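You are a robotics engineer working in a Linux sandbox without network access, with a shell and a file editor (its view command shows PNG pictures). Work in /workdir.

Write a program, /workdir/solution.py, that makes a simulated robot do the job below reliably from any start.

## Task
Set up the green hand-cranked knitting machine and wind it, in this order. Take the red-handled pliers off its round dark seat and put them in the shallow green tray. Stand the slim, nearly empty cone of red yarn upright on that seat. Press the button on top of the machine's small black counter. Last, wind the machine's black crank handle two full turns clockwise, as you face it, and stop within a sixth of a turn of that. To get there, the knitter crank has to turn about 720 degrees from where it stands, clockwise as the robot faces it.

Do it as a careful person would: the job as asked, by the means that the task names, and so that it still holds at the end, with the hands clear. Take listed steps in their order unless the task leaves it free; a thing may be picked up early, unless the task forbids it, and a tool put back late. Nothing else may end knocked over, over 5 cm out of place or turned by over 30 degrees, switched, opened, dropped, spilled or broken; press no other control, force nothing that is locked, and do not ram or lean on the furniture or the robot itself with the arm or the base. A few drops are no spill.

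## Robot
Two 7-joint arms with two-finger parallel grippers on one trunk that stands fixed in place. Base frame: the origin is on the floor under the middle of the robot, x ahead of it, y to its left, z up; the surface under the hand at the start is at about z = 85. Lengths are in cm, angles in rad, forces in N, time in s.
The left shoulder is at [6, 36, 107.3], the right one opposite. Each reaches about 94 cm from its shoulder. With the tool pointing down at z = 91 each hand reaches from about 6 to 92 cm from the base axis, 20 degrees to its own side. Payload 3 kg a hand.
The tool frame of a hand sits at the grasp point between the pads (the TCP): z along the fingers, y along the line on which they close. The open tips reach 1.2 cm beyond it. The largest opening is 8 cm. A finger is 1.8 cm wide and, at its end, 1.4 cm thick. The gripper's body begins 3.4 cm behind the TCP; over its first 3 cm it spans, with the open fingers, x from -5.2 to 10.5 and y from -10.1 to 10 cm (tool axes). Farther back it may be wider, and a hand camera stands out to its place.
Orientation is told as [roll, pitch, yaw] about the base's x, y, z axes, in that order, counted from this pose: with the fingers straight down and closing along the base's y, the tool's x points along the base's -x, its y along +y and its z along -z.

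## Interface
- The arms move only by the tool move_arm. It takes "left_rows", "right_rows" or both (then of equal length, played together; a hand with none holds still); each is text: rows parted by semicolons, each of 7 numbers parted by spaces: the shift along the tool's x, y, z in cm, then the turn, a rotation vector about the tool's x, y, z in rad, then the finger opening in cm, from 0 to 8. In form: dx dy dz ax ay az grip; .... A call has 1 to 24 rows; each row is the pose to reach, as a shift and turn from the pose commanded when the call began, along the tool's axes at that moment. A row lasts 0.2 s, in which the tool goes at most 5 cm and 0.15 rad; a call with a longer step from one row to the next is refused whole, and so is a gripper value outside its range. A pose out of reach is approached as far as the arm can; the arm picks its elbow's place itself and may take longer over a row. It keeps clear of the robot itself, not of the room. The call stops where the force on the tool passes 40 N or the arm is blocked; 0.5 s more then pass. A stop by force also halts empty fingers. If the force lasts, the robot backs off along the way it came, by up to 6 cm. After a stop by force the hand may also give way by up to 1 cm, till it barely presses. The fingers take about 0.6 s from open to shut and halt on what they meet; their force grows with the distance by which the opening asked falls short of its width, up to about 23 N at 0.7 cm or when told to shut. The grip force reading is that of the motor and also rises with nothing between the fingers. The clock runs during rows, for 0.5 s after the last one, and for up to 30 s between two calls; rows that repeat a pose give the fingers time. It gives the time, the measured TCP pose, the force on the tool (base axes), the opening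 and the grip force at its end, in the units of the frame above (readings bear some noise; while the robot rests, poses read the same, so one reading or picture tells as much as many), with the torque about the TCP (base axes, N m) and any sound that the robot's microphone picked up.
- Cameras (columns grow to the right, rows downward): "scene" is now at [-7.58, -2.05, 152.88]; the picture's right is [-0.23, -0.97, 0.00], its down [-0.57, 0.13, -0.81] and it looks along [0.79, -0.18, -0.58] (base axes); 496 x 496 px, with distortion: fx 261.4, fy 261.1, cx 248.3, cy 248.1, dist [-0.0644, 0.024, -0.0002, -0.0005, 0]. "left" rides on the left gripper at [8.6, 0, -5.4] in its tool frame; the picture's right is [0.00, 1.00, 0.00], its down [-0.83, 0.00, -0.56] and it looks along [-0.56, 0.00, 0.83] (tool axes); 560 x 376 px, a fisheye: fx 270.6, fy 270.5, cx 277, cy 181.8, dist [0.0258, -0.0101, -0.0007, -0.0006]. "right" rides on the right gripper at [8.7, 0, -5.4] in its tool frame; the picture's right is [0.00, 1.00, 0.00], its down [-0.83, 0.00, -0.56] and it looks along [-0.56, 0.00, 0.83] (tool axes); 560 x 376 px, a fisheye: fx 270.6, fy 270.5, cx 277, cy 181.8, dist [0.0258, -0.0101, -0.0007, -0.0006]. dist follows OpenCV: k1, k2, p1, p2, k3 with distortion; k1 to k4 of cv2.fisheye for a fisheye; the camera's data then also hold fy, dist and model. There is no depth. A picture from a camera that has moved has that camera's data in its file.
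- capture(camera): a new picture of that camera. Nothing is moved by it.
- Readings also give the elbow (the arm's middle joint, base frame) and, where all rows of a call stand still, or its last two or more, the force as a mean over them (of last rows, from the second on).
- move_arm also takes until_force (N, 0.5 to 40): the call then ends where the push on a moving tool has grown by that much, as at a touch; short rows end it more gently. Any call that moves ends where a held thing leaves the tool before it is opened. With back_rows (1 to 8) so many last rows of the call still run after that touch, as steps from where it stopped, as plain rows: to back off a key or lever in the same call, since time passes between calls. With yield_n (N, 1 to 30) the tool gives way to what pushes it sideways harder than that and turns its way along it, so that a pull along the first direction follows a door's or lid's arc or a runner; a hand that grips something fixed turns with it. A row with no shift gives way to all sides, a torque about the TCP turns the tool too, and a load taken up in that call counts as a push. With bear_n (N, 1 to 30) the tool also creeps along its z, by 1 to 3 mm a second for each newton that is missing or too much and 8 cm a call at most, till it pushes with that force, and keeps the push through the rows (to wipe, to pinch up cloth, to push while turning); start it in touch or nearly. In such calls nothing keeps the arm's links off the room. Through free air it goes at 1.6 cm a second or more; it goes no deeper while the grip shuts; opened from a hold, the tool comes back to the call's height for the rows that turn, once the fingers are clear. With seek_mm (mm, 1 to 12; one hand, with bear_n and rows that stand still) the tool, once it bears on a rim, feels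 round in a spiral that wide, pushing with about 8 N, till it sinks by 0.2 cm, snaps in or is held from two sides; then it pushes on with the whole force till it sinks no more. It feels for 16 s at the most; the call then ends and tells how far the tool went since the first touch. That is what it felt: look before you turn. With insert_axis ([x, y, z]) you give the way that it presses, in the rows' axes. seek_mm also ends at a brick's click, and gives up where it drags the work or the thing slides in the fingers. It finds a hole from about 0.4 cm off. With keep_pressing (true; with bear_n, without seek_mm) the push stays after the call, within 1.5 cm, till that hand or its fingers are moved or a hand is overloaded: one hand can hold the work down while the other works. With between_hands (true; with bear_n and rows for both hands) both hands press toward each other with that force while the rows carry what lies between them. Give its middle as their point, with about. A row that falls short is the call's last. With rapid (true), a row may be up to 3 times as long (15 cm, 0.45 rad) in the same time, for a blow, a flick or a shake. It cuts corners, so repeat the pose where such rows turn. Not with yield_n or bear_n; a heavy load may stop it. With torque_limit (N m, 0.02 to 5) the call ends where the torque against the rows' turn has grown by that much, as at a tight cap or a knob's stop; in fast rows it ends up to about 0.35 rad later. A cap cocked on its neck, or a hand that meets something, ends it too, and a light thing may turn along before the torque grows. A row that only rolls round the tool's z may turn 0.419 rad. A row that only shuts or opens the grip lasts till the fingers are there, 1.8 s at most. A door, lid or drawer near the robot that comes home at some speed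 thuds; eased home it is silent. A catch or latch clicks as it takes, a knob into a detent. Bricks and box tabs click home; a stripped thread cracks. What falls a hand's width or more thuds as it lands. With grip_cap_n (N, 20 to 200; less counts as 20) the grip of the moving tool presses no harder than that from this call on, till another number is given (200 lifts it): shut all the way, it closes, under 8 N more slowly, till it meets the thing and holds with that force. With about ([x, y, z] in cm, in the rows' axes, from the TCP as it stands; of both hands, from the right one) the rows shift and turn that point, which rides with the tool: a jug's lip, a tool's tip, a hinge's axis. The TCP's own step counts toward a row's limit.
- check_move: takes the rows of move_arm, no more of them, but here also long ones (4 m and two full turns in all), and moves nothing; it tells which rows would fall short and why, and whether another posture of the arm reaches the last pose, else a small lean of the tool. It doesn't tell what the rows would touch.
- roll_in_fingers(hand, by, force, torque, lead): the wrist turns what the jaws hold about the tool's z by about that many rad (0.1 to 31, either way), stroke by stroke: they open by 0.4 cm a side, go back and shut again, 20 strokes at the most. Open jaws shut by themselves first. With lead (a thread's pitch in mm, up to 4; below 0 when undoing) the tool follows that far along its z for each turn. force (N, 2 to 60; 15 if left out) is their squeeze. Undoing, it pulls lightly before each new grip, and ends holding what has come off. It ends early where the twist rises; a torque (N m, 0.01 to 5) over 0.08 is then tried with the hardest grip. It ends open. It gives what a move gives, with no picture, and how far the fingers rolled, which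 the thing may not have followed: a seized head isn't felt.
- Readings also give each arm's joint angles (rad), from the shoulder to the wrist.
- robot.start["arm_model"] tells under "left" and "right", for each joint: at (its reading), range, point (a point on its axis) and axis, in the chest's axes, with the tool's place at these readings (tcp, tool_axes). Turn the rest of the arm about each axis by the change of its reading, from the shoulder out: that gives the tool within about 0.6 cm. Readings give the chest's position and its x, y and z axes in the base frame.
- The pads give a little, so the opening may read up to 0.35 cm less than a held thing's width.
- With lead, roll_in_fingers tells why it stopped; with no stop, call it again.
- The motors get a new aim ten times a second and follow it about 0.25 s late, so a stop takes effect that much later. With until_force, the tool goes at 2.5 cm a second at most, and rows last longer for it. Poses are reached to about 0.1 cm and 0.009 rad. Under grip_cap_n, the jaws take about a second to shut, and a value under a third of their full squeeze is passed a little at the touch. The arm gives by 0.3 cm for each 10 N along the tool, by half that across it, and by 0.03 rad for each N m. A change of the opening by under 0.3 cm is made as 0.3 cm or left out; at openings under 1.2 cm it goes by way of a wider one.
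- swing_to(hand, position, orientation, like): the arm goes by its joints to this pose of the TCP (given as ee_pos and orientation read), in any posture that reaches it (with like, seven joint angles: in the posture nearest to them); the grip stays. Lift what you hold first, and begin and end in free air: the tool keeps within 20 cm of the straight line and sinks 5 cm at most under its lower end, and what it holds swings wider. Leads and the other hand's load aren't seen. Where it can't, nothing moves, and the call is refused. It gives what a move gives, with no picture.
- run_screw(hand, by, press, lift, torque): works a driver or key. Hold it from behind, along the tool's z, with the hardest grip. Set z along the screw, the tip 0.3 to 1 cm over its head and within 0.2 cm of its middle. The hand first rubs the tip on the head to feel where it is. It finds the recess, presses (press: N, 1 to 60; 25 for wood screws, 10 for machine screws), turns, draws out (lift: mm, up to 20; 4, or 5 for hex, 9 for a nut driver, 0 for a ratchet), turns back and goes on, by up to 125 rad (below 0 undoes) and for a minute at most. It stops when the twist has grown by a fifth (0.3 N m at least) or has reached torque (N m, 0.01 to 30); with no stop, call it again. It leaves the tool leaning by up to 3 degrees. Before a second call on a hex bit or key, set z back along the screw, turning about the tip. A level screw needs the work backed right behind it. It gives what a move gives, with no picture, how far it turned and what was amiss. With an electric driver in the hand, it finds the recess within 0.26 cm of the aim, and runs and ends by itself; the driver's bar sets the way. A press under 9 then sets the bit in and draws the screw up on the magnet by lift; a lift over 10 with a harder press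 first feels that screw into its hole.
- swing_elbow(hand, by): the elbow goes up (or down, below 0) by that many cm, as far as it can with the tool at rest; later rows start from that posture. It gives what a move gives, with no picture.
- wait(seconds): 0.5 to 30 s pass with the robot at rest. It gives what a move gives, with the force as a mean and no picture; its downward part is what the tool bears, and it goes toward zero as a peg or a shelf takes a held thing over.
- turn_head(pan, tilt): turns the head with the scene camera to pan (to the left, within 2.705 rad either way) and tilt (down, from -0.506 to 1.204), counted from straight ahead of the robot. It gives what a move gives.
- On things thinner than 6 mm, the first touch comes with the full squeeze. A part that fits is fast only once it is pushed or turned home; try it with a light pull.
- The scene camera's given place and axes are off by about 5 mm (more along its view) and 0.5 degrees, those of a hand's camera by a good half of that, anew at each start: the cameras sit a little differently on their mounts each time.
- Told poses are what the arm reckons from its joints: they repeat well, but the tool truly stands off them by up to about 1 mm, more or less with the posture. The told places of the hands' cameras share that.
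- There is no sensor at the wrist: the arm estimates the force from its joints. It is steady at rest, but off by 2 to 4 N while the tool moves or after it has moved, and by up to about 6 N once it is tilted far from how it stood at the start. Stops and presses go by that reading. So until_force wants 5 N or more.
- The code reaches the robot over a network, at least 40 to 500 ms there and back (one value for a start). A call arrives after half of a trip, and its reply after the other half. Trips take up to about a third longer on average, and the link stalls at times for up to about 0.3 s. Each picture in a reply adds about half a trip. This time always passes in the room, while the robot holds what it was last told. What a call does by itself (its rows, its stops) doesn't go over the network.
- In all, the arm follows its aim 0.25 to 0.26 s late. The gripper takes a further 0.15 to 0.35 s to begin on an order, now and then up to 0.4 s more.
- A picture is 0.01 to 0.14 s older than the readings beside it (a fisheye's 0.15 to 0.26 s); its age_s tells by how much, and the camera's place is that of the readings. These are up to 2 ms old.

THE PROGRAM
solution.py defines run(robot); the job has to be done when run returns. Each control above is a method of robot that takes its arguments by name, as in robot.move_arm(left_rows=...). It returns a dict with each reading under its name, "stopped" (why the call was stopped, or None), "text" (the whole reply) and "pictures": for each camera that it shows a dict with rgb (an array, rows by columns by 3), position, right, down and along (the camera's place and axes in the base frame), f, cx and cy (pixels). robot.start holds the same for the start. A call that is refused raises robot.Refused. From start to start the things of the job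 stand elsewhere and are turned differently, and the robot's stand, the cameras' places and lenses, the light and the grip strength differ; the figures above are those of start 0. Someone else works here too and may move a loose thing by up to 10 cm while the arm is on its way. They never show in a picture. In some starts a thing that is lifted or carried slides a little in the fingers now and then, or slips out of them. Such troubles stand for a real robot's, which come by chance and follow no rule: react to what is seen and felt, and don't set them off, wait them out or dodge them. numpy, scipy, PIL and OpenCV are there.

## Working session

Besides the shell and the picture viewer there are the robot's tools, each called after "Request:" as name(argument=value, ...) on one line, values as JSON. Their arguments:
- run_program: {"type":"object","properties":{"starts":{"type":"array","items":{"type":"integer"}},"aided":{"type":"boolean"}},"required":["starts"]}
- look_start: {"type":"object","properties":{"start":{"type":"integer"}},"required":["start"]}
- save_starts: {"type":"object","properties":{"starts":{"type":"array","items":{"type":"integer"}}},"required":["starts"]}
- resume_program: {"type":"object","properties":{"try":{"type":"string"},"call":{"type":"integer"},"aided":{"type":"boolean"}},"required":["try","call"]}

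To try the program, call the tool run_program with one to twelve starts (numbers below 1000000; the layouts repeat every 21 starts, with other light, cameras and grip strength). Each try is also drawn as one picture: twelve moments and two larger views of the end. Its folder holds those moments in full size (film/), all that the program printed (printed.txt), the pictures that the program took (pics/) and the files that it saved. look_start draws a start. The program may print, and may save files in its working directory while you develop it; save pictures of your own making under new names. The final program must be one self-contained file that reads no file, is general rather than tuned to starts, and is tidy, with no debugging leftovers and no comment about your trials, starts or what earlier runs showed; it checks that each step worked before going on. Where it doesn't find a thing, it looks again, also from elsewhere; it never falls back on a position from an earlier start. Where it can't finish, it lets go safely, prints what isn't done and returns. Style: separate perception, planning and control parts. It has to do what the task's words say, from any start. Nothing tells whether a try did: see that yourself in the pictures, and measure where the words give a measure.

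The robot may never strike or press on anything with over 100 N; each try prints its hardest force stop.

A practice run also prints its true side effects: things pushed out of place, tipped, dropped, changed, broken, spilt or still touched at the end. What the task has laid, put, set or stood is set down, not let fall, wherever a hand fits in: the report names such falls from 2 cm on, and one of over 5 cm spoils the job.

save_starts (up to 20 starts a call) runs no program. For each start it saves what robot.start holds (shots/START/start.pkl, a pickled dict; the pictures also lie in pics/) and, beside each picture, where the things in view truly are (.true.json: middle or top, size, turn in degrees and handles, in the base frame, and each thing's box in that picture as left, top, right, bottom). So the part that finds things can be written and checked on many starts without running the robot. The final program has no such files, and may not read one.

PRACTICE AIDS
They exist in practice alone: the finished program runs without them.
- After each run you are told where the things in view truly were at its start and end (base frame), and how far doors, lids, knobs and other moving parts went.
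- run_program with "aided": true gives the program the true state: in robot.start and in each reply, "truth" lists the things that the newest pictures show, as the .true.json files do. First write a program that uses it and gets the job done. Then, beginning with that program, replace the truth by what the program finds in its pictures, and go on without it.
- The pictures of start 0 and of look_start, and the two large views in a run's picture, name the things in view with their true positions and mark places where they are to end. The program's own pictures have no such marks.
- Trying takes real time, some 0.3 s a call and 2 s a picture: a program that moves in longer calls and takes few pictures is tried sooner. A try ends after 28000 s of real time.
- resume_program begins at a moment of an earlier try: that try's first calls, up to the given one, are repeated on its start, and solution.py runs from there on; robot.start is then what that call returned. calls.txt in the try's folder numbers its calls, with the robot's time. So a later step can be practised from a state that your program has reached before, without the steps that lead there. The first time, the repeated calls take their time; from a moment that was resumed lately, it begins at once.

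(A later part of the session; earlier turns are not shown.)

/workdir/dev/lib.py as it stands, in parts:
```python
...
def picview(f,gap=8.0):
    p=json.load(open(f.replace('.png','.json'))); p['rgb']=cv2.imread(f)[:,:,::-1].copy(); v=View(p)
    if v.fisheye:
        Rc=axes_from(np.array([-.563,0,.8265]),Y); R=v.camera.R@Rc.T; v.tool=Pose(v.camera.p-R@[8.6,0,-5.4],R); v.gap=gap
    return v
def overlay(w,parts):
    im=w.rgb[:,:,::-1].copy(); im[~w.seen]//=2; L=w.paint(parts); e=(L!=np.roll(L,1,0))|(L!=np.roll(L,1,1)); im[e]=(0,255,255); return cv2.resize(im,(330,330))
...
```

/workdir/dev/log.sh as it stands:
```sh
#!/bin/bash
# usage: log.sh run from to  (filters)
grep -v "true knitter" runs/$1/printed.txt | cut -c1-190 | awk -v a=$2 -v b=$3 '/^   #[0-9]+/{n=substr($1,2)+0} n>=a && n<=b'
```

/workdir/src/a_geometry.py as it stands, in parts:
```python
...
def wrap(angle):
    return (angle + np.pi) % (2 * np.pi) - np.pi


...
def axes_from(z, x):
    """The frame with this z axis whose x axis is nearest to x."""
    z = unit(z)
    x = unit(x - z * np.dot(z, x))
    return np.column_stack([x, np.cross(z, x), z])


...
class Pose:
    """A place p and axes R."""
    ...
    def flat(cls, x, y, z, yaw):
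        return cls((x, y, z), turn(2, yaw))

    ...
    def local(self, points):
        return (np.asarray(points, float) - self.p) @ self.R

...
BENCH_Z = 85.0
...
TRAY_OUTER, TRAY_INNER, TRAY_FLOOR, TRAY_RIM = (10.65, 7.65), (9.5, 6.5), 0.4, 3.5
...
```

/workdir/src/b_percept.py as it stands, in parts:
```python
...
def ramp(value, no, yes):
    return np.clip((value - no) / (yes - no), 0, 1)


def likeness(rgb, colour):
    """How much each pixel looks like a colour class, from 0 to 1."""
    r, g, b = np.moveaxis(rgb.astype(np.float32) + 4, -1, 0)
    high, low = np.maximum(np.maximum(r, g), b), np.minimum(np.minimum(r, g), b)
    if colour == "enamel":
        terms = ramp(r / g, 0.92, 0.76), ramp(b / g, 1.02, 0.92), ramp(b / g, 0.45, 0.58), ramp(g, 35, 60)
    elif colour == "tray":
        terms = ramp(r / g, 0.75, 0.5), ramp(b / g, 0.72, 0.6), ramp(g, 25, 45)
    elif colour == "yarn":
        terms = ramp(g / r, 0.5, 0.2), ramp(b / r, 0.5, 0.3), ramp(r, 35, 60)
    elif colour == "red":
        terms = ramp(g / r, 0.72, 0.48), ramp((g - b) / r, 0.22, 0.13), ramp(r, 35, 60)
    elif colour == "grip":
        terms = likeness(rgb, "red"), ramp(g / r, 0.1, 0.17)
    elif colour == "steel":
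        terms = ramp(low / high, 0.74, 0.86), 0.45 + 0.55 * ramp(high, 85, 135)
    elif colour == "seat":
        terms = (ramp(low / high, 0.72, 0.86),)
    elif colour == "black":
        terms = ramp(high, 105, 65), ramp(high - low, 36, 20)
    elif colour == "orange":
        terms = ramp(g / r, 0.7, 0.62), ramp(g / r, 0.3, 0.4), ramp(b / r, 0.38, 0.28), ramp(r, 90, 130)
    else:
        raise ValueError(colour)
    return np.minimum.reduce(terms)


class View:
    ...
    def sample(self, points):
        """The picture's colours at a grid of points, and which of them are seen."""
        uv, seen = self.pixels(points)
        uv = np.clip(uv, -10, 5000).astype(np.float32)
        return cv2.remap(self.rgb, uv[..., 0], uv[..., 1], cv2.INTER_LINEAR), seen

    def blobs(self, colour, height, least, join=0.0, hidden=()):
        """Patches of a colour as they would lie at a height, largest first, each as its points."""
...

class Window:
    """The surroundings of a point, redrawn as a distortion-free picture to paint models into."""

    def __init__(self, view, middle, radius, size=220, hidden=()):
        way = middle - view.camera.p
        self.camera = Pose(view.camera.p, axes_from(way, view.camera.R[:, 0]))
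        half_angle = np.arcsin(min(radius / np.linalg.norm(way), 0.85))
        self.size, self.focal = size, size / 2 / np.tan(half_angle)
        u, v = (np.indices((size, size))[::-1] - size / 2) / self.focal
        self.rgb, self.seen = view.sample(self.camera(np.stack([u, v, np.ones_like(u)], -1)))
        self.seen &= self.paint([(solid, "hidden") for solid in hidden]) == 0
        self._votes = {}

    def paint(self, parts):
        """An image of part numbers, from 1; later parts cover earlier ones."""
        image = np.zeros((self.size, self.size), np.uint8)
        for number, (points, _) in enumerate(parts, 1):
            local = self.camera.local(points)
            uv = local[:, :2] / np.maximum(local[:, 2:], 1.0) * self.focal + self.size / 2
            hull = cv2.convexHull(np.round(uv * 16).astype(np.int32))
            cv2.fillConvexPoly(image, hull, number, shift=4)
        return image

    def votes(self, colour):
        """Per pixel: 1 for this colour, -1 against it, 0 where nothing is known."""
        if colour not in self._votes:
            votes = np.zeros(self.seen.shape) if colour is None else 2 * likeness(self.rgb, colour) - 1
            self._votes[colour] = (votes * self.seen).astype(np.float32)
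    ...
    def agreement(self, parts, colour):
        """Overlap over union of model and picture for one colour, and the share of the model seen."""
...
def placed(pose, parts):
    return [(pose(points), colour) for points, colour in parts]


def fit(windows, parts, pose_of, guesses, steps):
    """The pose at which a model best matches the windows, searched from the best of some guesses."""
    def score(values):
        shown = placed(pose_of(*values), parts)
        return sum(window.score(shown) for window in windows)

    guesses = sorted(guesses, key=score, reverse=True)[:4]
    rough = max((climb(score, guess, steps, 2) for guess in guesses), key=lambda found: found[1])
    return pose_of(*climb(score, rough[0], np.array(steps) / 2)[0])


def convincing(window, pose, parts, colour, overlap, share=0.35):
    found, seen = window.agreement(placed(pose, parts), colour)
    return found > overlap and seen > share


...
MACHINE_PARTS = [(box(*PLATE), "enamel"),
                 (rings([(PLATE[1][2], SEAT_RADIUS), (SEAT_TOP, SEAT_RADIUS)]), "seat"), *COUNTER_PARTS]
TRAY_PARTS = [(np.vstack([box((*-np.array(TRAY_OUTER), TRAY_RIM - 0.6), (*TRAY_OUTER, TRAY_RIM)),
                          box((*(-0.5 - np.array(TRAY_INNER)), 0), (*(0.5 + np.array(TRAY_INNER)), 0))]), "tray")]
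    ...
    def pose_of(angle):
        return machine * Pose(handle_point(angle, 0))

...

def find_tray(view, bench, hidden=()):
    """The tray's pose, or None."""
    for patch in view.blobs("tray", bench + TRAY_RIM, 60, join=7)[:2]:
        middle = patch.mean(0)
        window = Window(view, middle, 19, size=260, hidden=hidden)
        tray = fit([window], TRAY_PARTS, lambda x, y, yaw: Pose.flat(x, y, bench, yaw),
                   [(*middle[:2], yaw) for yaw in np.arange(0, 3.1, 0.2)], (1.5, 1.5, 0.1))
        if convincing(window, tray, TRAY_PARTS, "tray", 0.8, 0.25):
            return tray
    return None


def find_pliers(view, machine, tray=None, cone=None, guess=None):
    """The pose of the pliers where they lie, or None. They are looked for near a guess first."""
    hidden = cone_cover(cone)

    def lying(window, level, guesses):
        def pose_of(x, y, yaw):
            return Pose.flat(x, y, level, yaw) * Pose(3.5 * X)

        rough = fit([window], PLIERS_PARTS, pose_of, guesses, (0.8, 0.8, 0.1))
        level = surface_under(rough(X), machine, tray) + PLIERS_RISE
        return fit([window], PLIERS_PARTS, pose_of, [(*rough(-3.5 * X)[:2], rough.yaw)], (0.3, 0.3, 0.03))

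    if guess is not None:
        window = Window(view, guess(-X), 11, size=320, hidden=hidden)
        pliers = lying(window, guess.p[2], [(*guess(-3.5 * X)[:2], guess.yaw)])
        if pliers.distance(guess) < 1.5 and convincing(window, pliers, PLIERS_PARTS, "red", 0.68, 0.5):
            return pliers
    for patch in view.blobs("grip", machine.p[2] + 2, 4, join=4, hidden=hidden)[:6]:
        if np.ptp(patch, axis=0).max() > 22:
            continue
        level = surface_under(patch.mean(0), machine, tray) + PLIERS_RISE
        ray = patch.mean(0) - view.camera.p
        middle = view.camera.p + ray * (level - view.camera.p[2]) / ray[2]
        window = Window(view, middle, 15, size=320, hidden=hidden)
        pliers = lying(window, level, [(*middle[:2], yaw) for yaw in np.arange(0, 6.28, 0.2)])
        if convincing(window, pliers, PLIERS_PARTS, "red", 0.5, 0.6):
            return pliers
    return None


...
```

View /workdir/dev/c1.png

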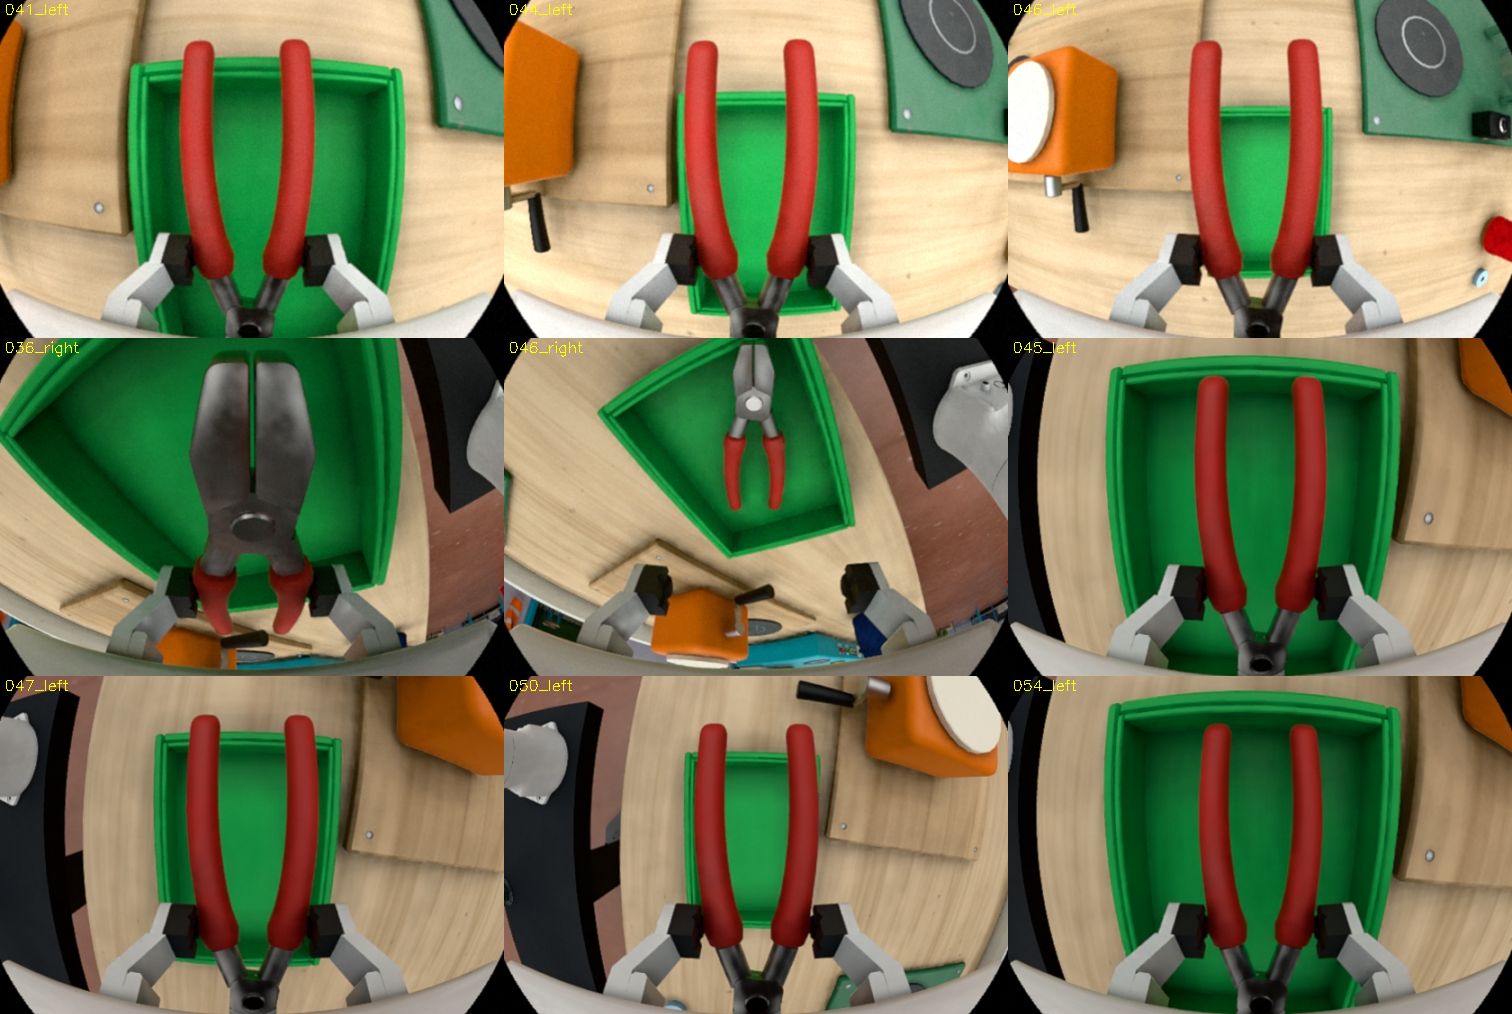

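```bash
cd /workdir && for s in 1 18 20 4 7; do echo "== $s"; dev/log.sh 008_start$s 5 95 | grep -v "true nearly" | awk '/carry (left|right) pliers/{f=1} {print} f&&/^best_plan/{exit}' | grep -v swing_to | cut -c1-150 | tail -42; done
```

```text
== 1
   #54 capture left
      true pliers [72.7, 32.6, 90.8] -88.0 1 None
spot tray None
   #55 move_arm l n=4 t=86.4 p=[73.38, 32.01, 99.63] o=[-0.002, 0.525, -1.545] F=[-2.4, 0.1, -1.3] gap=4.8/36.6
rise left 8 -> None (0.0s)
   #56 capture left
      true pliers [72.6, 32.6, 98.8] -88.0 1 None
spot tray None
   #57 move_arm l n=4 t=88.3 p=[73.41, 31.97, 107.65] o=[-0.002, 0.525, -1.545] F=[-0.5, 1.1, -1.0] gap=4.8/36.8
rise left 8 -> None (0.0s)
   #58 capture left
      true pliers [72.6, 32.6, 106.8] -88.0 1 None
spot tray None
   #59 move_arm l n=11 t=91.7 p=[73.43, 31.99, 91.6] o=[0.0, 0.527, -1.543] F=[-1.8, 0.4, -1.2] gap=4.8/36.3
   #60 move_arm l n=11 t=94.6 p=[73.43, 32.0, 91.61] o=[-0.002, 0.527, -1.545] F=[-1.2, 0.3, -1.6] gap=4.8/36.1
   #61 capture left
      true pliers [72.6, 32.6, 90.8] -88.0 1 None
spot tray None
   #62 move_arm l n=4 t=96.5 p=[73.39, 32.04, 99.61] o=[-0.003, 0.527, -1.545] F=[-1.1, 0.8, -2.3] gap=4.8/36.4
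rise left 8 -> None (0.0s)
   #63 capture left
      true pliers [72.6, 32.6, 98.8] -88.0 1 None
spot tray None
   #64 move_arm l n=4 t=98.5 p=[73.44, 32.04, 107.61] o=[-0.002, 0.527, -1.545] F=[-1.5, 2.4, -2.0] gap=4.8/36.2
rise left 8 -> None (0.0s)
   #65 capture left
      true pliers [72.7, 32.7, 106.8] -88.0 1 None
spot tray None
carry left pliers  -> False (1.0s)
   #66 move_arm l n=20 t=107.5 p=[73.37, 31.98, 87.71] o=[-0.002, 0.527, -1.545] F=[-1.5, 0.3, -0.7] gap=4.8/36.4
   #67 move_arm l n=12 t=109.6 p=[73.43, 32.0, 87.03] o=[0.0, 0.529, -1.543] F=[-0.8, 1.4, 1.6] gap=4.79/35.9 STOP stopped in row 7 (left hand): the f
   #68 move_arm l n=8 t=110.9 p=[73.45, 31.99, 87.03] o=[0.0, 0.529, -1.543] F=[-0.6, 0.6, 2.0] gap=4.79/36.5 STOP stopped in row 3 (left hand): the f
put_down left pliers  -> None (0.0s)
   #69 move_arm l n=2 t=112.5 p=[73.45, 32.0, 87.03] o=[0.0, 0.52, -1.543] F=[-0.4, 0.8, 0.8] gap=6.19/0.0
   #70 move_arm l n=6 t=114.4 p=[73.54, 29.02, 98.17] o=[-0.002, 0.52, -1.545] F=[-2.2, 0.0, -0.8] gap=6.19/0.0
   #71 move_arm l n=2 t=115.9 p=[73.55, 29.02, 98.19] o=[-0.002, 0.52, -1.545] F=[-2.1, -0.3, -0.4] gap=8.0/0.1
let_go left pliers -> None (0.0s)
   #72 capture left
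      true pliers [73.2, 32.5, 86.2] -87.0 1 None
spot pliers [73.83 32.58 86.2 ] yaw -87 up 1.00
spot tray [72.51 31.83 85.  ] yaw 93 up 1.00
best_plan  0 -> ('left', array([ 1.11,  0.65, -0.  ,  1.43, -1.3 ,  1.79, -1.01]), [], 3) (1.4s)
== 18
      true pliers [48.4, 27.8, 90.8] 40.0 14 None
spot tray None
   #55 move_arm l n=4 t=88.7 p=[48.22, 28.63, 99.61] o=[-0.002, 0.619, -2.454] F=[1.8, -0.4, -3.9] gap=4.74/26.3
rise left 8 -> None (0.0s)
   #56 capture left
      true pliers [48.3, 27.7, 98.7] 40.0 18 None
spot tray None
   #57 move_arm l n=4 t=90.4 p=[48.14, 28.6, 107.65] o=[0.0, 0.619, -2.454] F=[0.4, -0.5, -3.3] gap=4.74/26.1
rise left 8 -> None (0.0s)
   #58 capture left
      true pliers [48.2, 27.7, 106.7] 40.0 18 None
spot tray None
   #59 move_arm l n=11 t=93.6 p=[48.26, 28.65, 91.64] o=[0.0, 0.621, -2.454] F=[2.3, 1.2, -1.7] gap=4.74/25.7
   #60 move_arm l n=24 t=99.0 p=[47.82, 28.51, 91.59] o=[0.004, 0.632, -0.337] F=[1.6, -0.7, -2.2] gap=4.74/26.0
   #61 move_arm l n=3 t=100.2 p=[47.81, 28.46, 91.63] o=[0.0, 0.626, -0.077] F=[0.4, -0.1, -4.4] gap=4.74/25.8
   #62 capture left
      true pliers [48.5, 29.2, 90.7] 176.0 22 None
spot tray None
   #63 move_arm l n=4 t=101.8 p=[47.81, 28.47, 99.68] o=[0.0, 0.626, -0.077] F=[-1.1, 0.7, -1.9] gap=4.74/25.7
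rise left 8 -> None (0.0s)
   #64 capture left
      true pliers [48.5, 29.2, 98.7] 176.0 22 None
spot tray None
   #65 move_arm l n=4 t=103.4 p=[47.79, 28.49, 107.7] o=[0.002, 0.626, -0.077] F=[0.1, -0.9, -4.9] gap=4.74/25.2
rise left 8 -> None (0.0s)
   #66 capture left
      true pliers [48.5, 29.2, 106.8] 176.0 22 None
spot tray None
carry left pliers  -> False (1.5s)
   #67 move_arm l n=20 t=112.1 p=[47.75, 28.45, 89.05] o=[0.0, 0.626, -0.078] F=[-1.4, 1.1, -2.3] gap=4.74/25.4 STOP stopped in row 20 (left hand): th
   #68 move_arm l n=19 t=115.1 p=[47.86, 28.41, 87.12] o=[0.001, 0.623, -0.078] F=[-1.8, -0.4, -0.4] gap=4.74/26.1 STOP stopped in row 12 (left hand):
   #69 move_arm l n=9 t=116.2 p=[47.86, 28.41, 87.13] o=[0.001, 0.625, -0.077] F=[-1.3, -0.3, -1.0] gap=4.74/25.5 STOP stopped in row 2 (left hand): t
put_down left pliers  -> None (0.0s)
   #70 move_arm l n=2 t=117.6 p=[47.86, 28.41, 87.12] o=[0.001, 0.625, -0.077] F=[-2.0, -0.3, -0.6] gap=6.14/0.0
   #71 move_arm l n=6 t=119.4 p=[51.3, 28.13, 97.95] o=[0.001, 0.625, -0.077] F=[0.8, -0.1, -0.8] gap=6.14/0.0
   #72 move_arm l n=2 t=120.8 p=[51.3, 28.11, 97.97] o=[0.001, 0.625, -0.077] F=[0.6, 0.0, -0.5] gap=7.94/0.0
let_go left pliers -> None (0.0s)
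   #73 capture left
      true pliers [48.6, 29.7, 86.2] 176.0 1 None
spot pliers [48.41 28.85 86.2 ] yaw 176 up 1.00
spot tray [49.43 27.07 85.  ] yaw 18 up 1.00
best_plan  0 -> ('left', array([-0.43,  0.25,  0.58,  2.09,  1.47,  1.3 ,  0.85]), [], 3) (1.3s)
== 20
   #63 capture left
      true pliers [59.5, 12.7, 90.7] -27.0 7 None
spot tray None
   #64 move_arm l n=4 t=121.3 p=[60.15, 13.21, 99.58] o=[0.003, -0.206, -0.462] F=[3.7, 1.0, -2.7] gap=4.82/25.8
rise left 8 -> None (0.0s)
   #65 capture left
      true pliers [59.5, 12.7, 98.7] -27.0 7 None
spot tray None
   #66 move_arm l n=4 t=123.7 p=[60.09, 13.18, 107.59] o=[0.003, -0.206, -0.462] F=[0.2, 1.1, -2.5] gap=4.82/26.0
rise left 8 -> None (0.0s)
   #67 capture left
      true pliers [59.5, 12.6, 106.7] -28.0 7 None
spot tray None
   #68 move_arm l n=11 t=127.7 p=[60.24, 13.19, 91.48] o=[0.003, -0.208, -0.462] F=[1.8, 0.3, -1.9] gap=4.82/25.9
   #69 move_arm l n=11 t=130.9 p=[60.12, 13.18, 91.65] o=[0.003, -0.206, -0.462] F=[1.2, 1.3, -2.6] gap=4.82/26.3
   #70 capture left
      true pliers [59.5, 12.6, 90.8] -28.0 7 None
spot tray None
   #71 move_arm l n=4 t=133.3 p=[60.12, 13.27, 99.66] o=[0.004, -0.211, -0.47] F=[0.8, 0.0, -4.7] gap=4.82/26.3
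rise left 8 -> None (0.0s)
   #72 capture left
      true pliers [59.5, 12.7, 98.8] -28.0 8 None
spot tray None
   #73 move_arm l n=4 t=135.8 p=[60.1, 13.23, 107.61] o=[0.005, -0.211, -0.47] F=[2.2, 1.2, -1.2] gap=4.82/26.5
rise left 8 -> None (0.0s)
   #74 capture left
      true pliers [59.5, 12.7, 106.8] -28.0 8 None
spot tray None
carry left pliers  -> False (1.4s)
   #75 move_arm l n=20 t=145.5 p=[60.16, 13.21, 87.72] o=[0.004, -0.211, -0.47] F=[0.4, -1.2, -1.7] gap=4.82/26.2
   #76 move_arm l n=12 t=147.5 p=[60.13, 13.21, 87.15] o=[0.004, -0.211, -0.47] F=[1.9, -1.6, 0.1] gap=4.82/25.7 STOP stopped in row 5 (left hand): th
   #77 move_arm l n=9 t=148.8 p=[60.14, 13.19, 87.13] o=[0.004, -0.211, -0.47] F=[1.0, -0.5, -0.7] gap=4.82/25.6 STOP stopped in row 2 (left hand): th
put_down left pliers  -> None (0.0s)
   #78 move_arm l n=2 t=150.5 p=[60.14, 13.2, 87.14] o=[0.004, -0.211, -0.47] F=[0.8, -0.6, 0.5] gap=6.22/0.0
   #79 move_arm l n=6 t=152.6 p=[59.0, 13.7, 99.0] o=[0.004, -0.211, -0.47] F=[1.9, -0.9, 0.2] gap=6.22/0.0
   #80 move_arm l n=2 t=154.4 p=[59.0, 13.72, 99.0] o=[0.004, -0.211, -0.47] F=[0.9, -1.2, 0.5] gap=7.99/0.0
let_go left pliers -> None (0.0s)
   #81 capture left
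      true pliers [59.4, 12.4, 86.2] -28.0 1 None
spot pliers [59.88 12.77 86.2 ] yaw -28 up 1.00
spot tray [59.3  14.75 85.  ] yaw 177 up 1.00
best_plan  0 -> ('left', array([ 1.23,  0.35, -0.31,  1.9 , -1.82,  0.95, -0.83]), [], 3) (0.9s)
== 4
   #50 capture right
      true pliers [34.0, -7.3, 90.9] 73.0 2 None
spot tray None
   #51 move_arm r n=4 t=96.4 p=[33.45, -6.51, 99.49] o=[-0.002, 0.002, 1.272] F=[1.4, 0.3, -3.6] gap=4.8/41.7
rise right 8 -> None (0.0s)
   #52 capture right
      true pliers [34.0, -7.2, 98.8] 73.0 2 None
spot tray None
   #53 move_arm r n=4 t=98.6 p=[33.44, -6.41, 107.46] o=[-0.002, 0.002, 1.272] F=[0.5, 0.1, -2.5] gap=4.8/42.3
rise right 8 -> None (0.0s)
   #54 capture right
      true pliers [34.1, -7.2, 106.8] 73.0 2 None
spot tray None
   #55 move_arm r n=11 t=102.3 p=[33.45, -6.49, 91.54] o=[-0.002, 0.0, 1.272] F=[1.8, 0.2, -2.9] gap=4.8/42.0
   #56 move_arm r n=11 t=105.4 p=[33.46, -6.48, 91.45] o=[-0.002, 0.002, 1.272] F=[1.7, 0.5, -2.9] gap=4.8/42.1
   #57 capture right
      true pliers [34.0, -7.2, 90.8] 73.0 2 None
spot tray None
   #58 move_arm r n=4 t=107.6 p=[33.5, -6.57, 99.44] o=[-0.002, 0.002, 1.272] F=[0.6, -0.1, -3.8] gap=4.8/42.2
rise right 8 -> None (0.0s)
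   #59 capture right
      true pliers [34.0, -7.3, 98.8] 73.0 2 None
spot tray None
   #60 move_arm r n=4 t=109.8 p=[33.56, -6.54, 107.43] o=[-0.002, 0.002, 1.272] F=[2.2, -0.6, -4.2] gap=4.8/42.5
rise right 8 -> None (0.0s)
   #61 capture right
      true pliers [34.1, -7.3, 106.8] 73.0 2 None
spot tray None
carry right pliers  -> False (1.3s)
   #62 move_arm r n=20 t=119.2 p=[33.4, -6.57, 87.56] o=[-0.002, 0.002, 1.272] F=[1.6, 0.8, -3.4] gap=4.8/41.7
   #63 move_arm r n=12 t=121.3 p=[33.5, -6.52, 86.83] o=[-0.002, 0.002, 1.272] F=[0.5, -0.3, -3.2] gap=4.8/42.1 STOP stopped in row 6 (right hand): th
   #64 move_arm r n=8 t=122.7 p=[33.51, -6.53, 86.84] o=[-0.002, 0.002, 1.272] F=[0.7, -0.4, -2.3] gap=4.8/41.6 STOP stopped in row 2 (right hand): th
put_down right pliers  -> None (0.0s)
   #65 move_arm r n=2 t=124.1 p=[33.5, -6.54, 86.82] o=[-0.002, 0.002, 1.272] F=[0.8, -0.6, 0.1] gap=6.2/0.1
   #66 move_arm r n=6 t=126.2 p=[33.54, -6.49, 98.8] o=[-0.002, 0.004, 1.272] F=[1.0, -0.7, -1.2] gap=6.2/0.1
   #67 move_arm r n=2 t=127.8 p=[33.55, -6.51, 98.8] o=[-0.002, 0.004, 1.272] F=[0.9, -0.7, -0.9] gap=8.0/0.0
let_go right pliers -> None (0.0s)
   #68 capture right
      true pliers [34.1, -7.3, 86.2] 72.0 1 None
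spot pliers [33.39 -6.45 86.2 ] yaw 72 up 1.00
spot tray [34.26 -7.32 85.  ] yaw 50 up 1.00
best_plan  0 -> ('right', array([ 1.01, -0.08, -0.53,  2.41, -0.82,  2.07, -0.53]), [], 3) (1.1s)
== 7
   #7 turn_head r n=1 t=10.3 p=[33.69, -53.0, 127.09] o=[0.002, -0.002, -0.548] F=[0.0, 1.1, 0.1] gap=8.0/0.0
   #8 capture scene
      true pliers [80.8, -20.7, 87.9] -93.0 1 None
spot cone [ 56.9  -32.85  85.  ] yaw 0 up 1.00
spot tray [45.98  2.02 85.  ] yaw 102 up 1.00
   #12 capture right
      true pliers [80.8, -20.7, 87.9] -93.0 1 None
refine_machine  -> (True, '[ 80.86 -19.5   85.  ] yaw -1 up 1.00') (0.0s)
spot pliers [ 81.37 -20.19  87.9 ] yaw -93 up 1.00
best_plan  0 -> ('right', array([ 0.6 ,  0.97, -0.79,  0.96,  0.63,  1.42, -1.55]), [], 3) (0.7s)
   #17 move_arm r n=1 t=24.8 p=[81.31, -20.43, 100.5] o=[-0.005, 0.0, 1.527] F=[0.2, -0.1, -0.2] gap=8.0/0.2
   #18 capture right
      true pliers [80.8, -20.7, 87.9] -93.0 1 None
spot pliers [ 82.   -20.42  87.9 ] yaw -93 up 1.00
   #19 move_arm r n=5 t=26.6 p=[81.96, -20.62, 92.43] o=[0.003, 0.002, 1.51] F=[0.1, 0.2, -0.5] gap=8.0/0.0
   #20 capture right
      true pliers [80.8, -20.7, 87.9] -93.0 1 None
spot pliers [ 81.91 -20.41  87.9 ] yaw -93 up 1.00
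   #21 move_arm r n=8 t=28.9 p=[81.96, -20.54, 88.56] o=[0.0, 0.0, 1.519] F=[-0.2, 0.4, -0.8] gap=8.0/0.0
   #22 move_arm r n=2 t=30.8 p=[81.96, -20.55, 88.56] o=[0.0, 0.0, 1.517] F=[-0.3, -0.3, -0.5] gap=4.96/22.3
grasp right pliers  -> True (0.1s)
   #23 move_arm r n=2 t=31.9 p=[81.92, -20.58, 91.4] o=[0.002, 0.002, 1.517] F=[-1.6, -0.1, -3.4] gap=4.96/21.8
   #24 move_arm r n=22 t=36.9 p=[45.21, 1.24, 91.53] o=[-0.004, -0.004, 1.391] F=[0.1, -0.5, -3.7] gap=4.96/21.9
   #25 capture right
      true pliers [44.4, 1.1, 90.9] -99.0 1 None
spot tray [45.72  1.96 85.  ] yaw 103 up 1.00
   #26 move_arm r n=1 t=37.9 p=[45.2, 1.26, 91.48] o=[-0.002, -0.004, 1.391] F=[-0.4, 0.5, -2.9] gap=4.96/21.9
   #27 move_arm r n=3 t=39.0 p=[44.89, 1.19, 91.46] o=[-0.002, -0.004, 1.414] F=[0.5, -0.2, -3.0] gap=4.96/22.4
   #28 move_arm r n=4 t=41.1 p=[44.88, 1.06, 87.56] o=[-0.002, 0.007, 1.414] F=[-0.1, 0.6, -2.6] gap=4.96/21.8
   #29 move_arm r n=12 t=42.9 p=[44.97, 1.14, 86.97] o=[-0.002, -0.002, 1.412] F=[-1.0, 0.1, -3.7] gap=4.9/20.4 STOP stopped in row 6 (right hand): th
   #30 move_arm r n=9 t=44.0 p=[44.91, 1.12, 86.98] o=[-0.002, 0.0, 1.414] F=[-0.6, 0.5, -2.8] gap=4.9/20.4 STOP stopped in row 3 (right hand): the fo
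carry right pliers  -> True (0.3s)
   #31 move_arm r n=2 t=45.2 p=[44.91, 1.12, 86.99] o=[-0.002, -0.002, 1.412] F=[-0.4, 0.3, 0.0] gap=6.21/0.0
   #32 move_arm r n=6 t=47.0 p=[44.96, 1.2, 98.98] o=[-0.002, -0.002, 1.414] F=[-1.5, -0.3, -1.4] gap=6.21/0.0
   #33 move_arm r n=2 t=48.3 p=[44.97, 1.17, 98.96] o=[-0.002, -0.002, 1.414] F=[-0.8, -0.4, -0.6] gap=8.0/0.1
let_go right pliers -> None (0.0s)
   #34 capture right
      true pliers [44.1, 1.2, 86.2] -99.0 1 None
spot pliers [45.27  1.54 86.2 ] yaw -99 up 1.00
spot tray [45.81  2.26 85.  ] yaw 103 up 1.00
best_plan  0 -> ('right', array([ 1.38,  0.55, -0.89,  1.85, -0.8 ,  1.73, -0.95]), [], 3) (1.1s)
```

```bash
cd /workdir && python - <<'P'
s=open('src/b_percept.py').read()
old=s[s.index('class Window:'):s.index('    def paint(self')]
new='''class Window:
    """The surroundings of a point, redrawn as a distortion-free picture to paint models into.

    Hidden solids blank out what lies behind them. Veiling ones have other colours than the model,
    so that behind them only what speaks for it counts.
    """

    def __init__(self, view, middle, radius, size=220, hidden=(), veiling=()):
        way = middle - view.camera.p
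        self.camera = Pose(view.camera.p, axes_from(way, view.camera.R[:, 0]))
        half_angle = np.arcsin(min(radius / np.linalg.norm(way), 0.85))
        self.size, self.focal = size, size / 2 / np.tan(half_angle)
        u, v = (np.indices((size, size))[::-1] - size / 2) / self.focal
        rays = self.camera(np.stack([u, v, np.ones_like(u)], -1))
        self.rgb, in_picture = view.sample(rays)
        self.shown = in_picture & (self.paint([(solid, None) for solid in hidden]) == 0)
        self.clear = self.shown & ~view.behind_hand(rays) & (self.paint([(solid, None) for solid in veiling]) == 0)
        self._votes = {}

'''
s=s.replace(old,new)
open('src/b_percept.py','w').write(s)
P
grep -n "seen" src/b_percept.py
```

```text
49:        """Where points show in the picture, and whether they can be seen there."""
63:        seen = (off_axis < 1.0) & (uv > 1).all(-1) & (uv < np.array(self.rgb.shape[1::-1]) - 2).all(-1)
65:            seen &= ~self._behind_hand(points)
66:        return uv, seen
83:        """The picture's colours at a grid of points, and which of them are seen."""
84:        uv, seen = self.pixels(points)
86:        return cv2.remap(self.rgb, uv[..., 0], uv[..., 1], cv2.INTER_LINEAR), seen
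93:        rgb, seen = self.sample(grid)
94:        mask = ((likeness(rgb, colour) > 0.5) & seen).astype(np.uint8)
141:            votes = np.zeros(self.seen.shape) if colour is None else 2 * likeness(self.rgb, colour) - 1
142:            self._votes[colour] = (votes * self.seen).astype(np.float32)
154:        """Overlap over union of model and picture for one colour, and the share of the model seen."""
158:        union = ((model & self.seen) | (shown & near)).sum()
159:        return (model & shown).sum() / max(union, 1), (model & self.seen).sum() / max(model.sum(), 1)
196:    found, seen = window.agreement(placed(pose, parts), colour)
197:    return found > overlap and seen > share
```

```bash
cd /workdir && python - <<'P'
s=open('src/b_percept.py').read()
old=s[s.index('class Window:'):s.index('    def paint(self')]
new='''class Window:
    """The surroundings of a point, redrawn as a distortion-free picture to paint models into.

    Nothing is known of what lies behind the hidden solids, or behind pixels of the covering colours.
    """

    def __init__(self, view, middle, radius, size=220, hidden=(), covering=()):
        way = middle - view.camera.p
        self.camera = Pose(view.camera.p, axes_from(way, view.camera.R[:, 0]))
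        half_angle = np.arcsin(min(radius / np.linalg.norm(way), 0.85))
        self.size, self.focal = size, size / 2 / np.tan(half_angle)
        u, v = (np.indices((size, size))[::-1] - size / 2) / self.focal
        self.rgb, self.seen = view.sample(self.camera(np.stack([u, v, np.ones_like(u)], -1)))
        self.seen &= self.paint([(solid, "hidden") for solid in hidden]) == 0
        for colour in covering:
            cover = cv2.morphologyEx((likeness(self.rgb, colour) > 0.5).astype(np.uint8), cv2.MORPH_OPEN, np.ones((3, 3)))
            self.seen &= cv2.dilate(cover, np.ones((3, 3))) == 0
        self._votes = {}

'''
s=s.replace(old,new)
s=s.replace('''    elif colour == "seat":
        terms = (ramp(low / high, 0.72, 0.86),)''','''    elif colour == "grey":
        terms = (ramp(low / high, 0.72, 0.86),)''').replace('SEAT_RADIUS)]), "seat")','SEAT_RADIUS)]), "grey")')
old=s[s.index('def find_tray'):s.index('def find_pliers')]
new='''def find_tray(view):
    """The tray's pose, or None. Pliers, cone or arm may cover much of it."""
    for patch in view.blobs("tray", BENCH_Z + TRAY_RIM, 40, join=9)[:2]:
        middle = (patch.min(0) + patch.max(0)) / 2
        window = Window(view, middle, 19, size=300, covering=("red", "grey", "black"))
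        guesses = [(middle[0] + dx, middle[1] + dy, yaw) for yaw in np.arange(0, 3.1, 0.2)
                   for dx, dy in ((0, 0), (3, 0), (-3, 0), (0, 3), (0, -3))]
        tray = fit([window], TRAY_PARTS, lambda x, y, yaw: Pose.flat(x, y, BENCH_Z, yaw), guesses, (1.5, 1.5, 0.1))
        if convincing(window, tray, TRAY_PARTS, "tray", 0.8, 0.25):
            return tray
    return None


'''
s=s.replace(old,new)
open('src/b_percept.py','w').write(s)
P
cat > dev/tr1.py <<'P'
exec(open('/workdir/dev/lib.py').read())
import re,os
TR={1:(71.8,32,-88),3:(73,48.8,-179),4:(34.5,-7.5,52),16:(53.7,26.3,96),18:(48,26.7,-163),19:(35.1,15.7,-105),20:(59.7,15.2,-4),7:(45.4,1.8,103)}
ims=[]
for s,(x,y,yw) in TR.items():
    d=f'/workdir/runs/008_start{s}'; pics=[f for f in sorted(glob.glob(d+'/pics/*.png')) if '/000_' not in f]
    blocks=re.split(r'   #\d+ capture',open(d+'/printed.txt').read())[1:]
    n=0
    for f,b in zip(pics,blocks):
        b=b.split('   #')[0]
        if 'spot tray' not in b: continue
        n+=1
        if n>4 and 'spot pliers' not in b: continue
        v=picview(f,8.0 if 'spot pliers' in b else 4.8); t0=time.time(); t=find_tray(v)
        w=Window(v,np.array([x,y,88.5]),19,size=300,covering=("red","grey","black")); tp=t or Pose.flat(x,y,85,np.radians(yw))
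        ag=w.agreement(placed(tp,TRAY_PARTS),'tray')
        print(s,os.path.basename(f),'camz %.0f'%v.camera.p[2],None if t is None else (tp.local([x,y,85])[:2],round(np.degrees(wrap(2*(t.yaw-np.radians(yw)))/2),1)),np.array(ag),'%.2fs'%(time.time()-t0))
        if n==2: ims.append(overlay(w,placed(tp,TRAY_PARTS)))
while len(ims)%4: ims.append(ims[0]*0)
cv2.imwrite('/workdir/dev/c1.png',np.vstack([np.hstack(ims[i:i+4]) for i in range(0,len(ims),4)]))
P
python dev/tr1.py
```

```text
1 007_scene.png camz 152 None [0.77 1.  ] 0.10s
1 041_left.png camz 101 (array([ 0.2 , -0.03]), np.float64(0.6)) [0.95 0.59] 0.06s
1 043_left.png camz 109 (array([0.05, 0.07]), np.float64(0.6)) [0.96 0.48] 0.07s
1 045_left.png camz 117 (array([-0.04,  0.14]), np.float64(-0.1)) [0.96 0.5 ] 0.06s
1 090_left.png camz 107 None [0.89 0.83] 0.07s
3 008_scene.png camz 152 (array([1.64, 1.5 ]), np.float64(0.6)) [0.95 1.  ] 0.07s
3 041_left.png camz 101 (array([2.81, 2.77]), np.float64(89.8)) [0.69 0.7 ] 0.06s
3 044_left.png camz 109 (array([-0.28,  0.17]), np.float64(-0.5)) [0.96 0.46] 0.07s
3 046_left.png camz 116 (array([-0.08,  0.08]), np.float64(0.0)) [0.94 0.49] 0.08s
3 088_left.png camz 109 None [0.97 0.81] 0.07s
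4 008_scene.png camz 152 (array([ 0.45, -0.76]), np.float64(0.1)) [0.94 1.  ] 0.06s
4 038_right.png camz 97 (array([-1.13, -0.59]), np.float64(-0.8)) [0.89 0.54] 0.07s
4 040_right.png camz 105 (array([ 0.16, -0.19]), np.float64(-2.6)) [0.98 0.48] 0.07s
4 042_right.png camz 113 (array([-0.83, -1.68]), np.float64(11.0)) [0.96 0.63] 0.07s
4 087_right.png camz 104 (array([ 0.34, -0.05]), np.float64(-0.4)) [1.   0.67] 0.06s
16 008_scene.png camz 152 (array([-0.78,  0.75]), np.float64(0.5)) [0.97 1.  ] 0.05s
16 045_left.png camz 100 (array([-0.5 ,  0.42]), np.float64(-0.2)) [0.96 0.67] 0.07s
16 047_left.png camz 108 (array([-0.49,  0.27]), np.float64(-0.0)) [0.98 0.51] 0.07s
16 050_left.png camz 116 (array([-0.46,  0.19]), np.float64(-0.2)) [0.96 0.5 ] 0.07s
16 086_left.png camz 110 (array([-0.9 ,  0.49]), np.float64(-0.0)) [0.98 0.86] 0.07s
18 007_scene.png camz 152 (array([-0.6 , -0.94]), np.float64(0.7)) [0.98 1.  ] 0.06s
18 043_left.png camz 101 (array([0.05, 0.06]), np.float64(-0.2)) [0.97 0.5 ] 0.07s
18 045_left.png camz 109 (array([-0.02, -0.05]), np.float64(1.4)) [0.97 0.41] 0.07s
18 047_left.png camz 117 (array([-0.13, -0.01]), np.float64(1.6)) [0.95 0.42] 0.07s
18 091_left.png camz 107 (array([-1.52,  0.19]), np.float64(1.6)) [0.97 0.79] 0.07s
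19 008_scene.png camz 152 (array([-1.01,  0.48]), np.float64(0.7)) [0.97 1.  ] 0.06s
19 036_right.png camz 95 (array([ 1.14, -0.2 ]), np.float64(-0.9)) [0.98 0.5 ] 0.07s
19 046_right.png camz 103 (array([-0.09,  0.03]), np.float64(-0.5)) [0.95 0.79] 0.07s
20 007_scene.png camz 152 (array([-0.32,  1.  ]), np.float64(-0.8)) [0.93 1.  ] 0.06s
20 054_left.png camz 95 (array([ 0.67, -0.31]), np.float64(-0.4)) [0.96 0.48] 0.08s
20 056_left.png camz 103 (array([ 1.09, -2.19]), np.float64(-21.3)) [0.82 0.42] 0.07s
20 058_left.png camz 111 (array([0.25, 0.22]), np.float64(0.6)) [0.97 0.51] 0.07s
20 102_left.png camz 103 (array([0.37, 0.57]), np.float64(0.4)) [0.98 0.61] 0.07s
7 010_scene.png camz 152 (array([-0.08,  0.57]), np.float64(-0.8)) [0.96 1.  ] 0.06s
7 031_right.png camz 97 (array([-0.09,  0.38]), np.float64(-0.2)) [0.98 0.63] 0.07s
7 042_right.png camz 104 (array([-0.36,  0.56]), np.float64(-1.1)) [0.97 0.82] 0.07s
```

View /workdir/dev/c1.png

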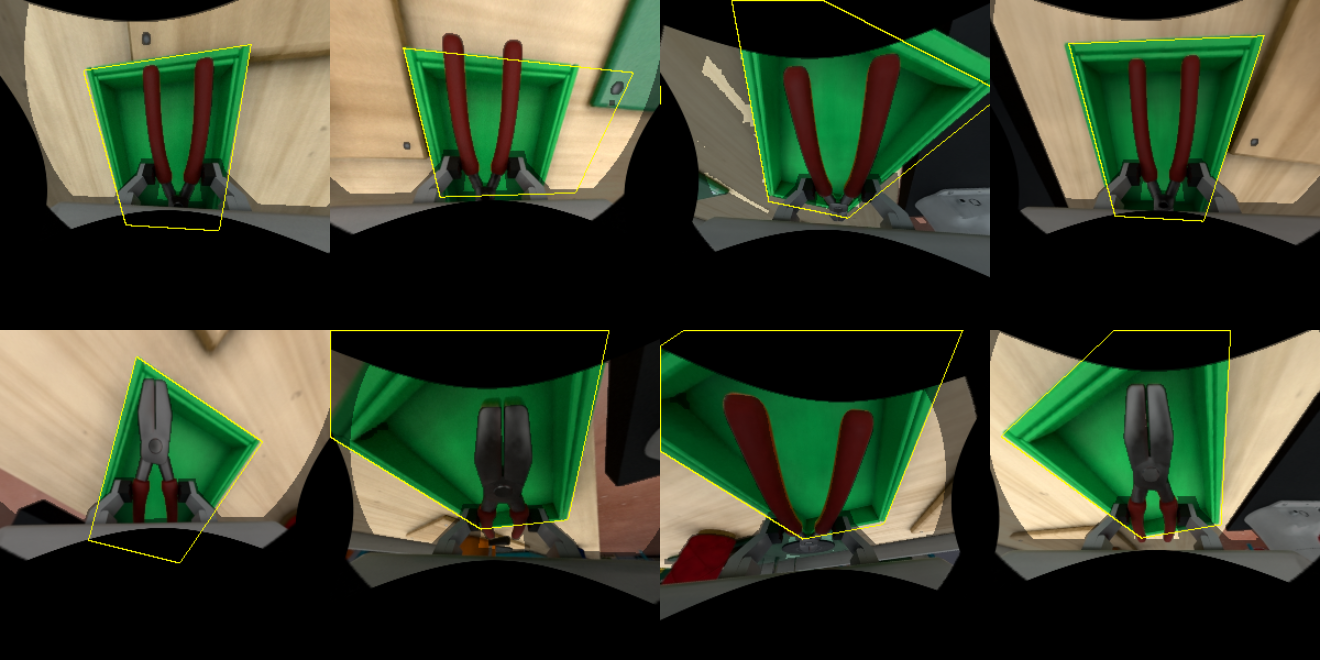

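```bash
cd /workdir && python - <<'P'
s=open('src/b_percept.py').read()
s=s.replace('''    elif colour == "grey":
        terms = (ramp(low / high, 0.72, 0.86),)''','''    elif colour == "seat":
        terms = (ramp(low / high, 0.72, 0.86),)
    elif colour == "grey":
        terms = ramp(low / high, 0.72, 0.86), ramp(high, 180, 140)''').replace('SEAT_RADIUS)]), "grey")','SEAT_RADIUS)]), "seat")')
s=s.replace('''def fit(windows, parts, pose_of, guesses, steps):
    """The pose at which a model best matches the windows, searched from the best of some guesses."""
    def score(values):
        shown = placed(pose_of(*values), parts)
        return sum(window.score(shown) for window in windows)

    guesses = sorted(guesses, key=score, reverse=True)[:4]''','''def fit(window, parts, pose_of, guesses, steps, tries=4):
    """The pose at which a model best matches a window, searched from the best of some guesses."""
    def score(values):
        return window.score(placed(pose_of(*values), parts))

    guesses = sorted(guesses, key=score, reverse=True)[:tries]''').replace('fit([window],','fit(window,')
old=s[s.index('def find_tray'):s.index('def find_pliers')]
new='''def find_tray(view, guess=None):
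    """The tray's pose, or None; with a guess, only near that. Things may cover much of it."""
    if guess is not None:
        searches = [(guess.p + TRAY_RIM * Z, [(*guess.p[:2], guess.yaw)])]
    else:
        middles = [np.median(patch, axis=0) for patch in view.blobs("tray", BENCH_Z + TRAY_RIM, 40, join=6)[:3]]
        searches = [(m, list(itertools.product(m[0] + np.arange(-6, 7, 3), m[1] + np.arange(-6, 7, 3),
                                               np.arange(0, 3.1, 0.26)))) for m in middles]
    for middle, guesses in searches:
        window = Window(view, middle, 19, size=300, covering=("red", "grey", "black"))
        tray = fit(window, TRAY_PARTS, lambda x, y, yaw: Pose.flat(x, y, BENCH_Z, yaw), guesses, (1.5, 1.5, 0.1), 16)
        if convincing(window, tray, TRAY_PARTS, "tray", 0.86, 0.25):
            return tray
    return None


'''
s=s.replace(old,new)
open('src/b_percept.py','w').write(s)
P
sed -i 's/if n==2: ims/if n==(4 if s!=19 and s!=7 else 2) or s==1 and n>4: ims/' dev/tr1.py; python dev/tr1.py; cat dev/ev1.py
```

```text
1 007_scene.png camz 152 (array([-0.53,  1.65]), np.float64(-1.0)) [0.91 1.  ] 0.11s
1 041_left.png camz 101 (array([ 0.19, -0.03]), np.float64(-0.0)) [0.96 0.59] 0.12s
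1 043_left.png camz 109 (array([0.1 , 0.13]), np.float64(-0.2)) [0.96 0.48] 0.11s
1 045_left.png camz 117 (array([-0.03,  0.14]), np.float64(-0.2)) [0.96 0.5 ] 0.11s
1 090_left.png camz 107 (array([0.26, 0.53]), np.float64(0.8)) [0.96 0.85] 0.11s
3 008_scene.png camz 152 (array([1.73, 1.4 ]), np.float64(0.8)) [0.96 1.  ] 0.10s
3 041_left.png camz 101 (array([-0.22,  0.13]), np.float64(0.1)) [0.98 0.56] 0.12s
3 044_left.png camz 109 (array([ 0.25, -0.16]), np.float64(-0.2)) [0.96 0.46] 0.11s
3 046_left.png camz 116 (array([ 0.17, -0.14]), np.float64(-0.5)) [0.94 0.49] 0.11s
3 088_left.png camz 109 (array([ 0.05, -0.05]), np.float64(0.7)) [0.94 0.86] 0.11s
4 008_scene.png camz 152 (array([ 0.46, -0.49]), np.float64(0.2)) [0.95 1.  ] 0.10s
4 038_right.png camz 97 (array([ 1.64, -0.62]), np.float64(-0.1)) [0.97 0.51] 0.11s
4 040_right.png camz 105 (array([ 0.36, -0.48]), np.float64(-0.2)) [0.98 0.48] 0.11s
4 042_right.png camz 113 (array([ 0.18, -0.18]), np.float64(-0.8)) [0.97 0.62] 0.10s
4 087_right.png camz 104 (array([ 0.31, -0.33]), np.float64(-1.9)) [0.94 0.73] 0.11s
16 008_scene.png camz 152 (array([-0.81,  0.71]), np.float64(0.5)) [0.97 1.  ] 0.10s
16 045_left.png camz 100 (array([-0.51,  0.42]), np.float64(0.5)) [0.95 0.67] 0.12s
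16 047_left.png camz 108 (array([-0.46,  0.26]), np.float64(0.0)) [0.98 0.51] 0.10s
16 050_left.png camz 116 (array([-0.47,  0.16]), np.float64(-0.2)) [0.96 0.5 ] 0.11s
16 086_left.png camz 110 (array([-0.97,  0.45]), np.float64(-0.2)) [0.99 0.86] 0.11s
18 007_scene.png camz 152 (array([0.56, 0.96]), np.float64(0.3)) [0.98 1.  ] 0.11s
18 043_left.png camz 101 None [0.78 0.63] 0.12s
18 045_left.png camz 109 None [0.7  0.59] 0.11s
18 047_left.png camz 117 None [0.67 0.61] 0.11s
18 091_left.png camz 107 (array([-1.56,  0.17]), np.float64(1.4)) [0.92 0.83] 0.12s
19 008_scene.png camz 152 (array([-1.05,  0.48]), np.float64(0.6)) [0.97 1.  ] 0.10s
19 036_right.png camz 95 (array([ 1.48, -0.3 ]), np.float64(-2.4)) [0.98 0.5 ] 0.12s
19 046_right.png camz 103 (array([-0.03, -0.08]), np.float64(1.6)) [0.95 0.78] 0.11s
20 007_scene.png camz 152 (array([ 0.19, -1.  ]), np.float64(-0.5)) [0.93 1.  ] 0.11s
20 054_left.png camz 95 (array([1.09, 0.08]), np.float64(1.1)) [0.96 0.48] 0.12s
20 056_left.png camz 103 (array([-0.16, -0.24]), np.float64(0.8)) [0.95 0.42] 0.11s
20 058_left.png camz 111 (array([0.23, 0.23]), np.float64(0.5)) [0.96 0.51] 0.12s
20 102_left.png camz 103 (array([0.35, 0.57]), np.float64(0.6)) [0.95 0.64] 0.12s
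7 010_scene.png camz 152 (array([-0.08,  0.57]), np.float64(-0.4)) [0.96 1.  ] 0.10s
7 031_right.png camz 97 (array([-0.14,  0.42]), np.float64(-0.7)) [0.93 0.66] 0.12s
7 042_right.png camz 104 (array([-0.36,  0.53]), np.float64(-0.9)) [0.92 0.87] 0.12s
exec(open('dev/lib.py').read())
import os
from collections import defaultdict
E=defaultdict(list); t0=time.time()
def err(a,b,sym=2*np.pi): return None if a is None else [*(a.p-b.p)[:2],np.degrees((a.yaw-b.yaw+sym/2)%sym-sym/2)]
for s in sorted(map(int,os.listdir('shots'))):
    d,T=load(s); m,tray,c,pl=true_poses(T)
    for k,v in views(d).items():
        kk='scene' if k=='scene' else 'hand'
        r=dict(mach=err(find_machine(v) if k=='scene' else refine_machine(v,m.moved((1,-1,0)),cone_cover(c)),m),tray=err(find_tray(v,85),tray,np.pi),pl=err(find_pliers(v,m,tray,c),pl))
        cc=find_cone(v,m); r['cone']=None if cc is None else [*(cc.p-c.p)[:2],0 if upright(cc) else 90]
        b=find_button(v,m); r['btn']=None if b is None else [*(b-m(BUTTON))[:2],0]
        a=find_crank(v,m); r['crank']=None if a is None else [0,0,np.degrees(a)]
        for n,e in r.items():
            E[kk,n].append(e)
            if e is not None and (np.hypot(*e[:2])>(2.5 if kk=='scene' else 1.1) or abs(e[2])>12): print(s,k,n,np.array(e))
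for k,v in E.items():
    a=np.array([e for e in v if e is not None]); print(k,len(a),'/',len(v),'med',np.median(a,0),'p90',np.percentile(np.abs(a),90,axis=0))
print(time.time()-t0)
```

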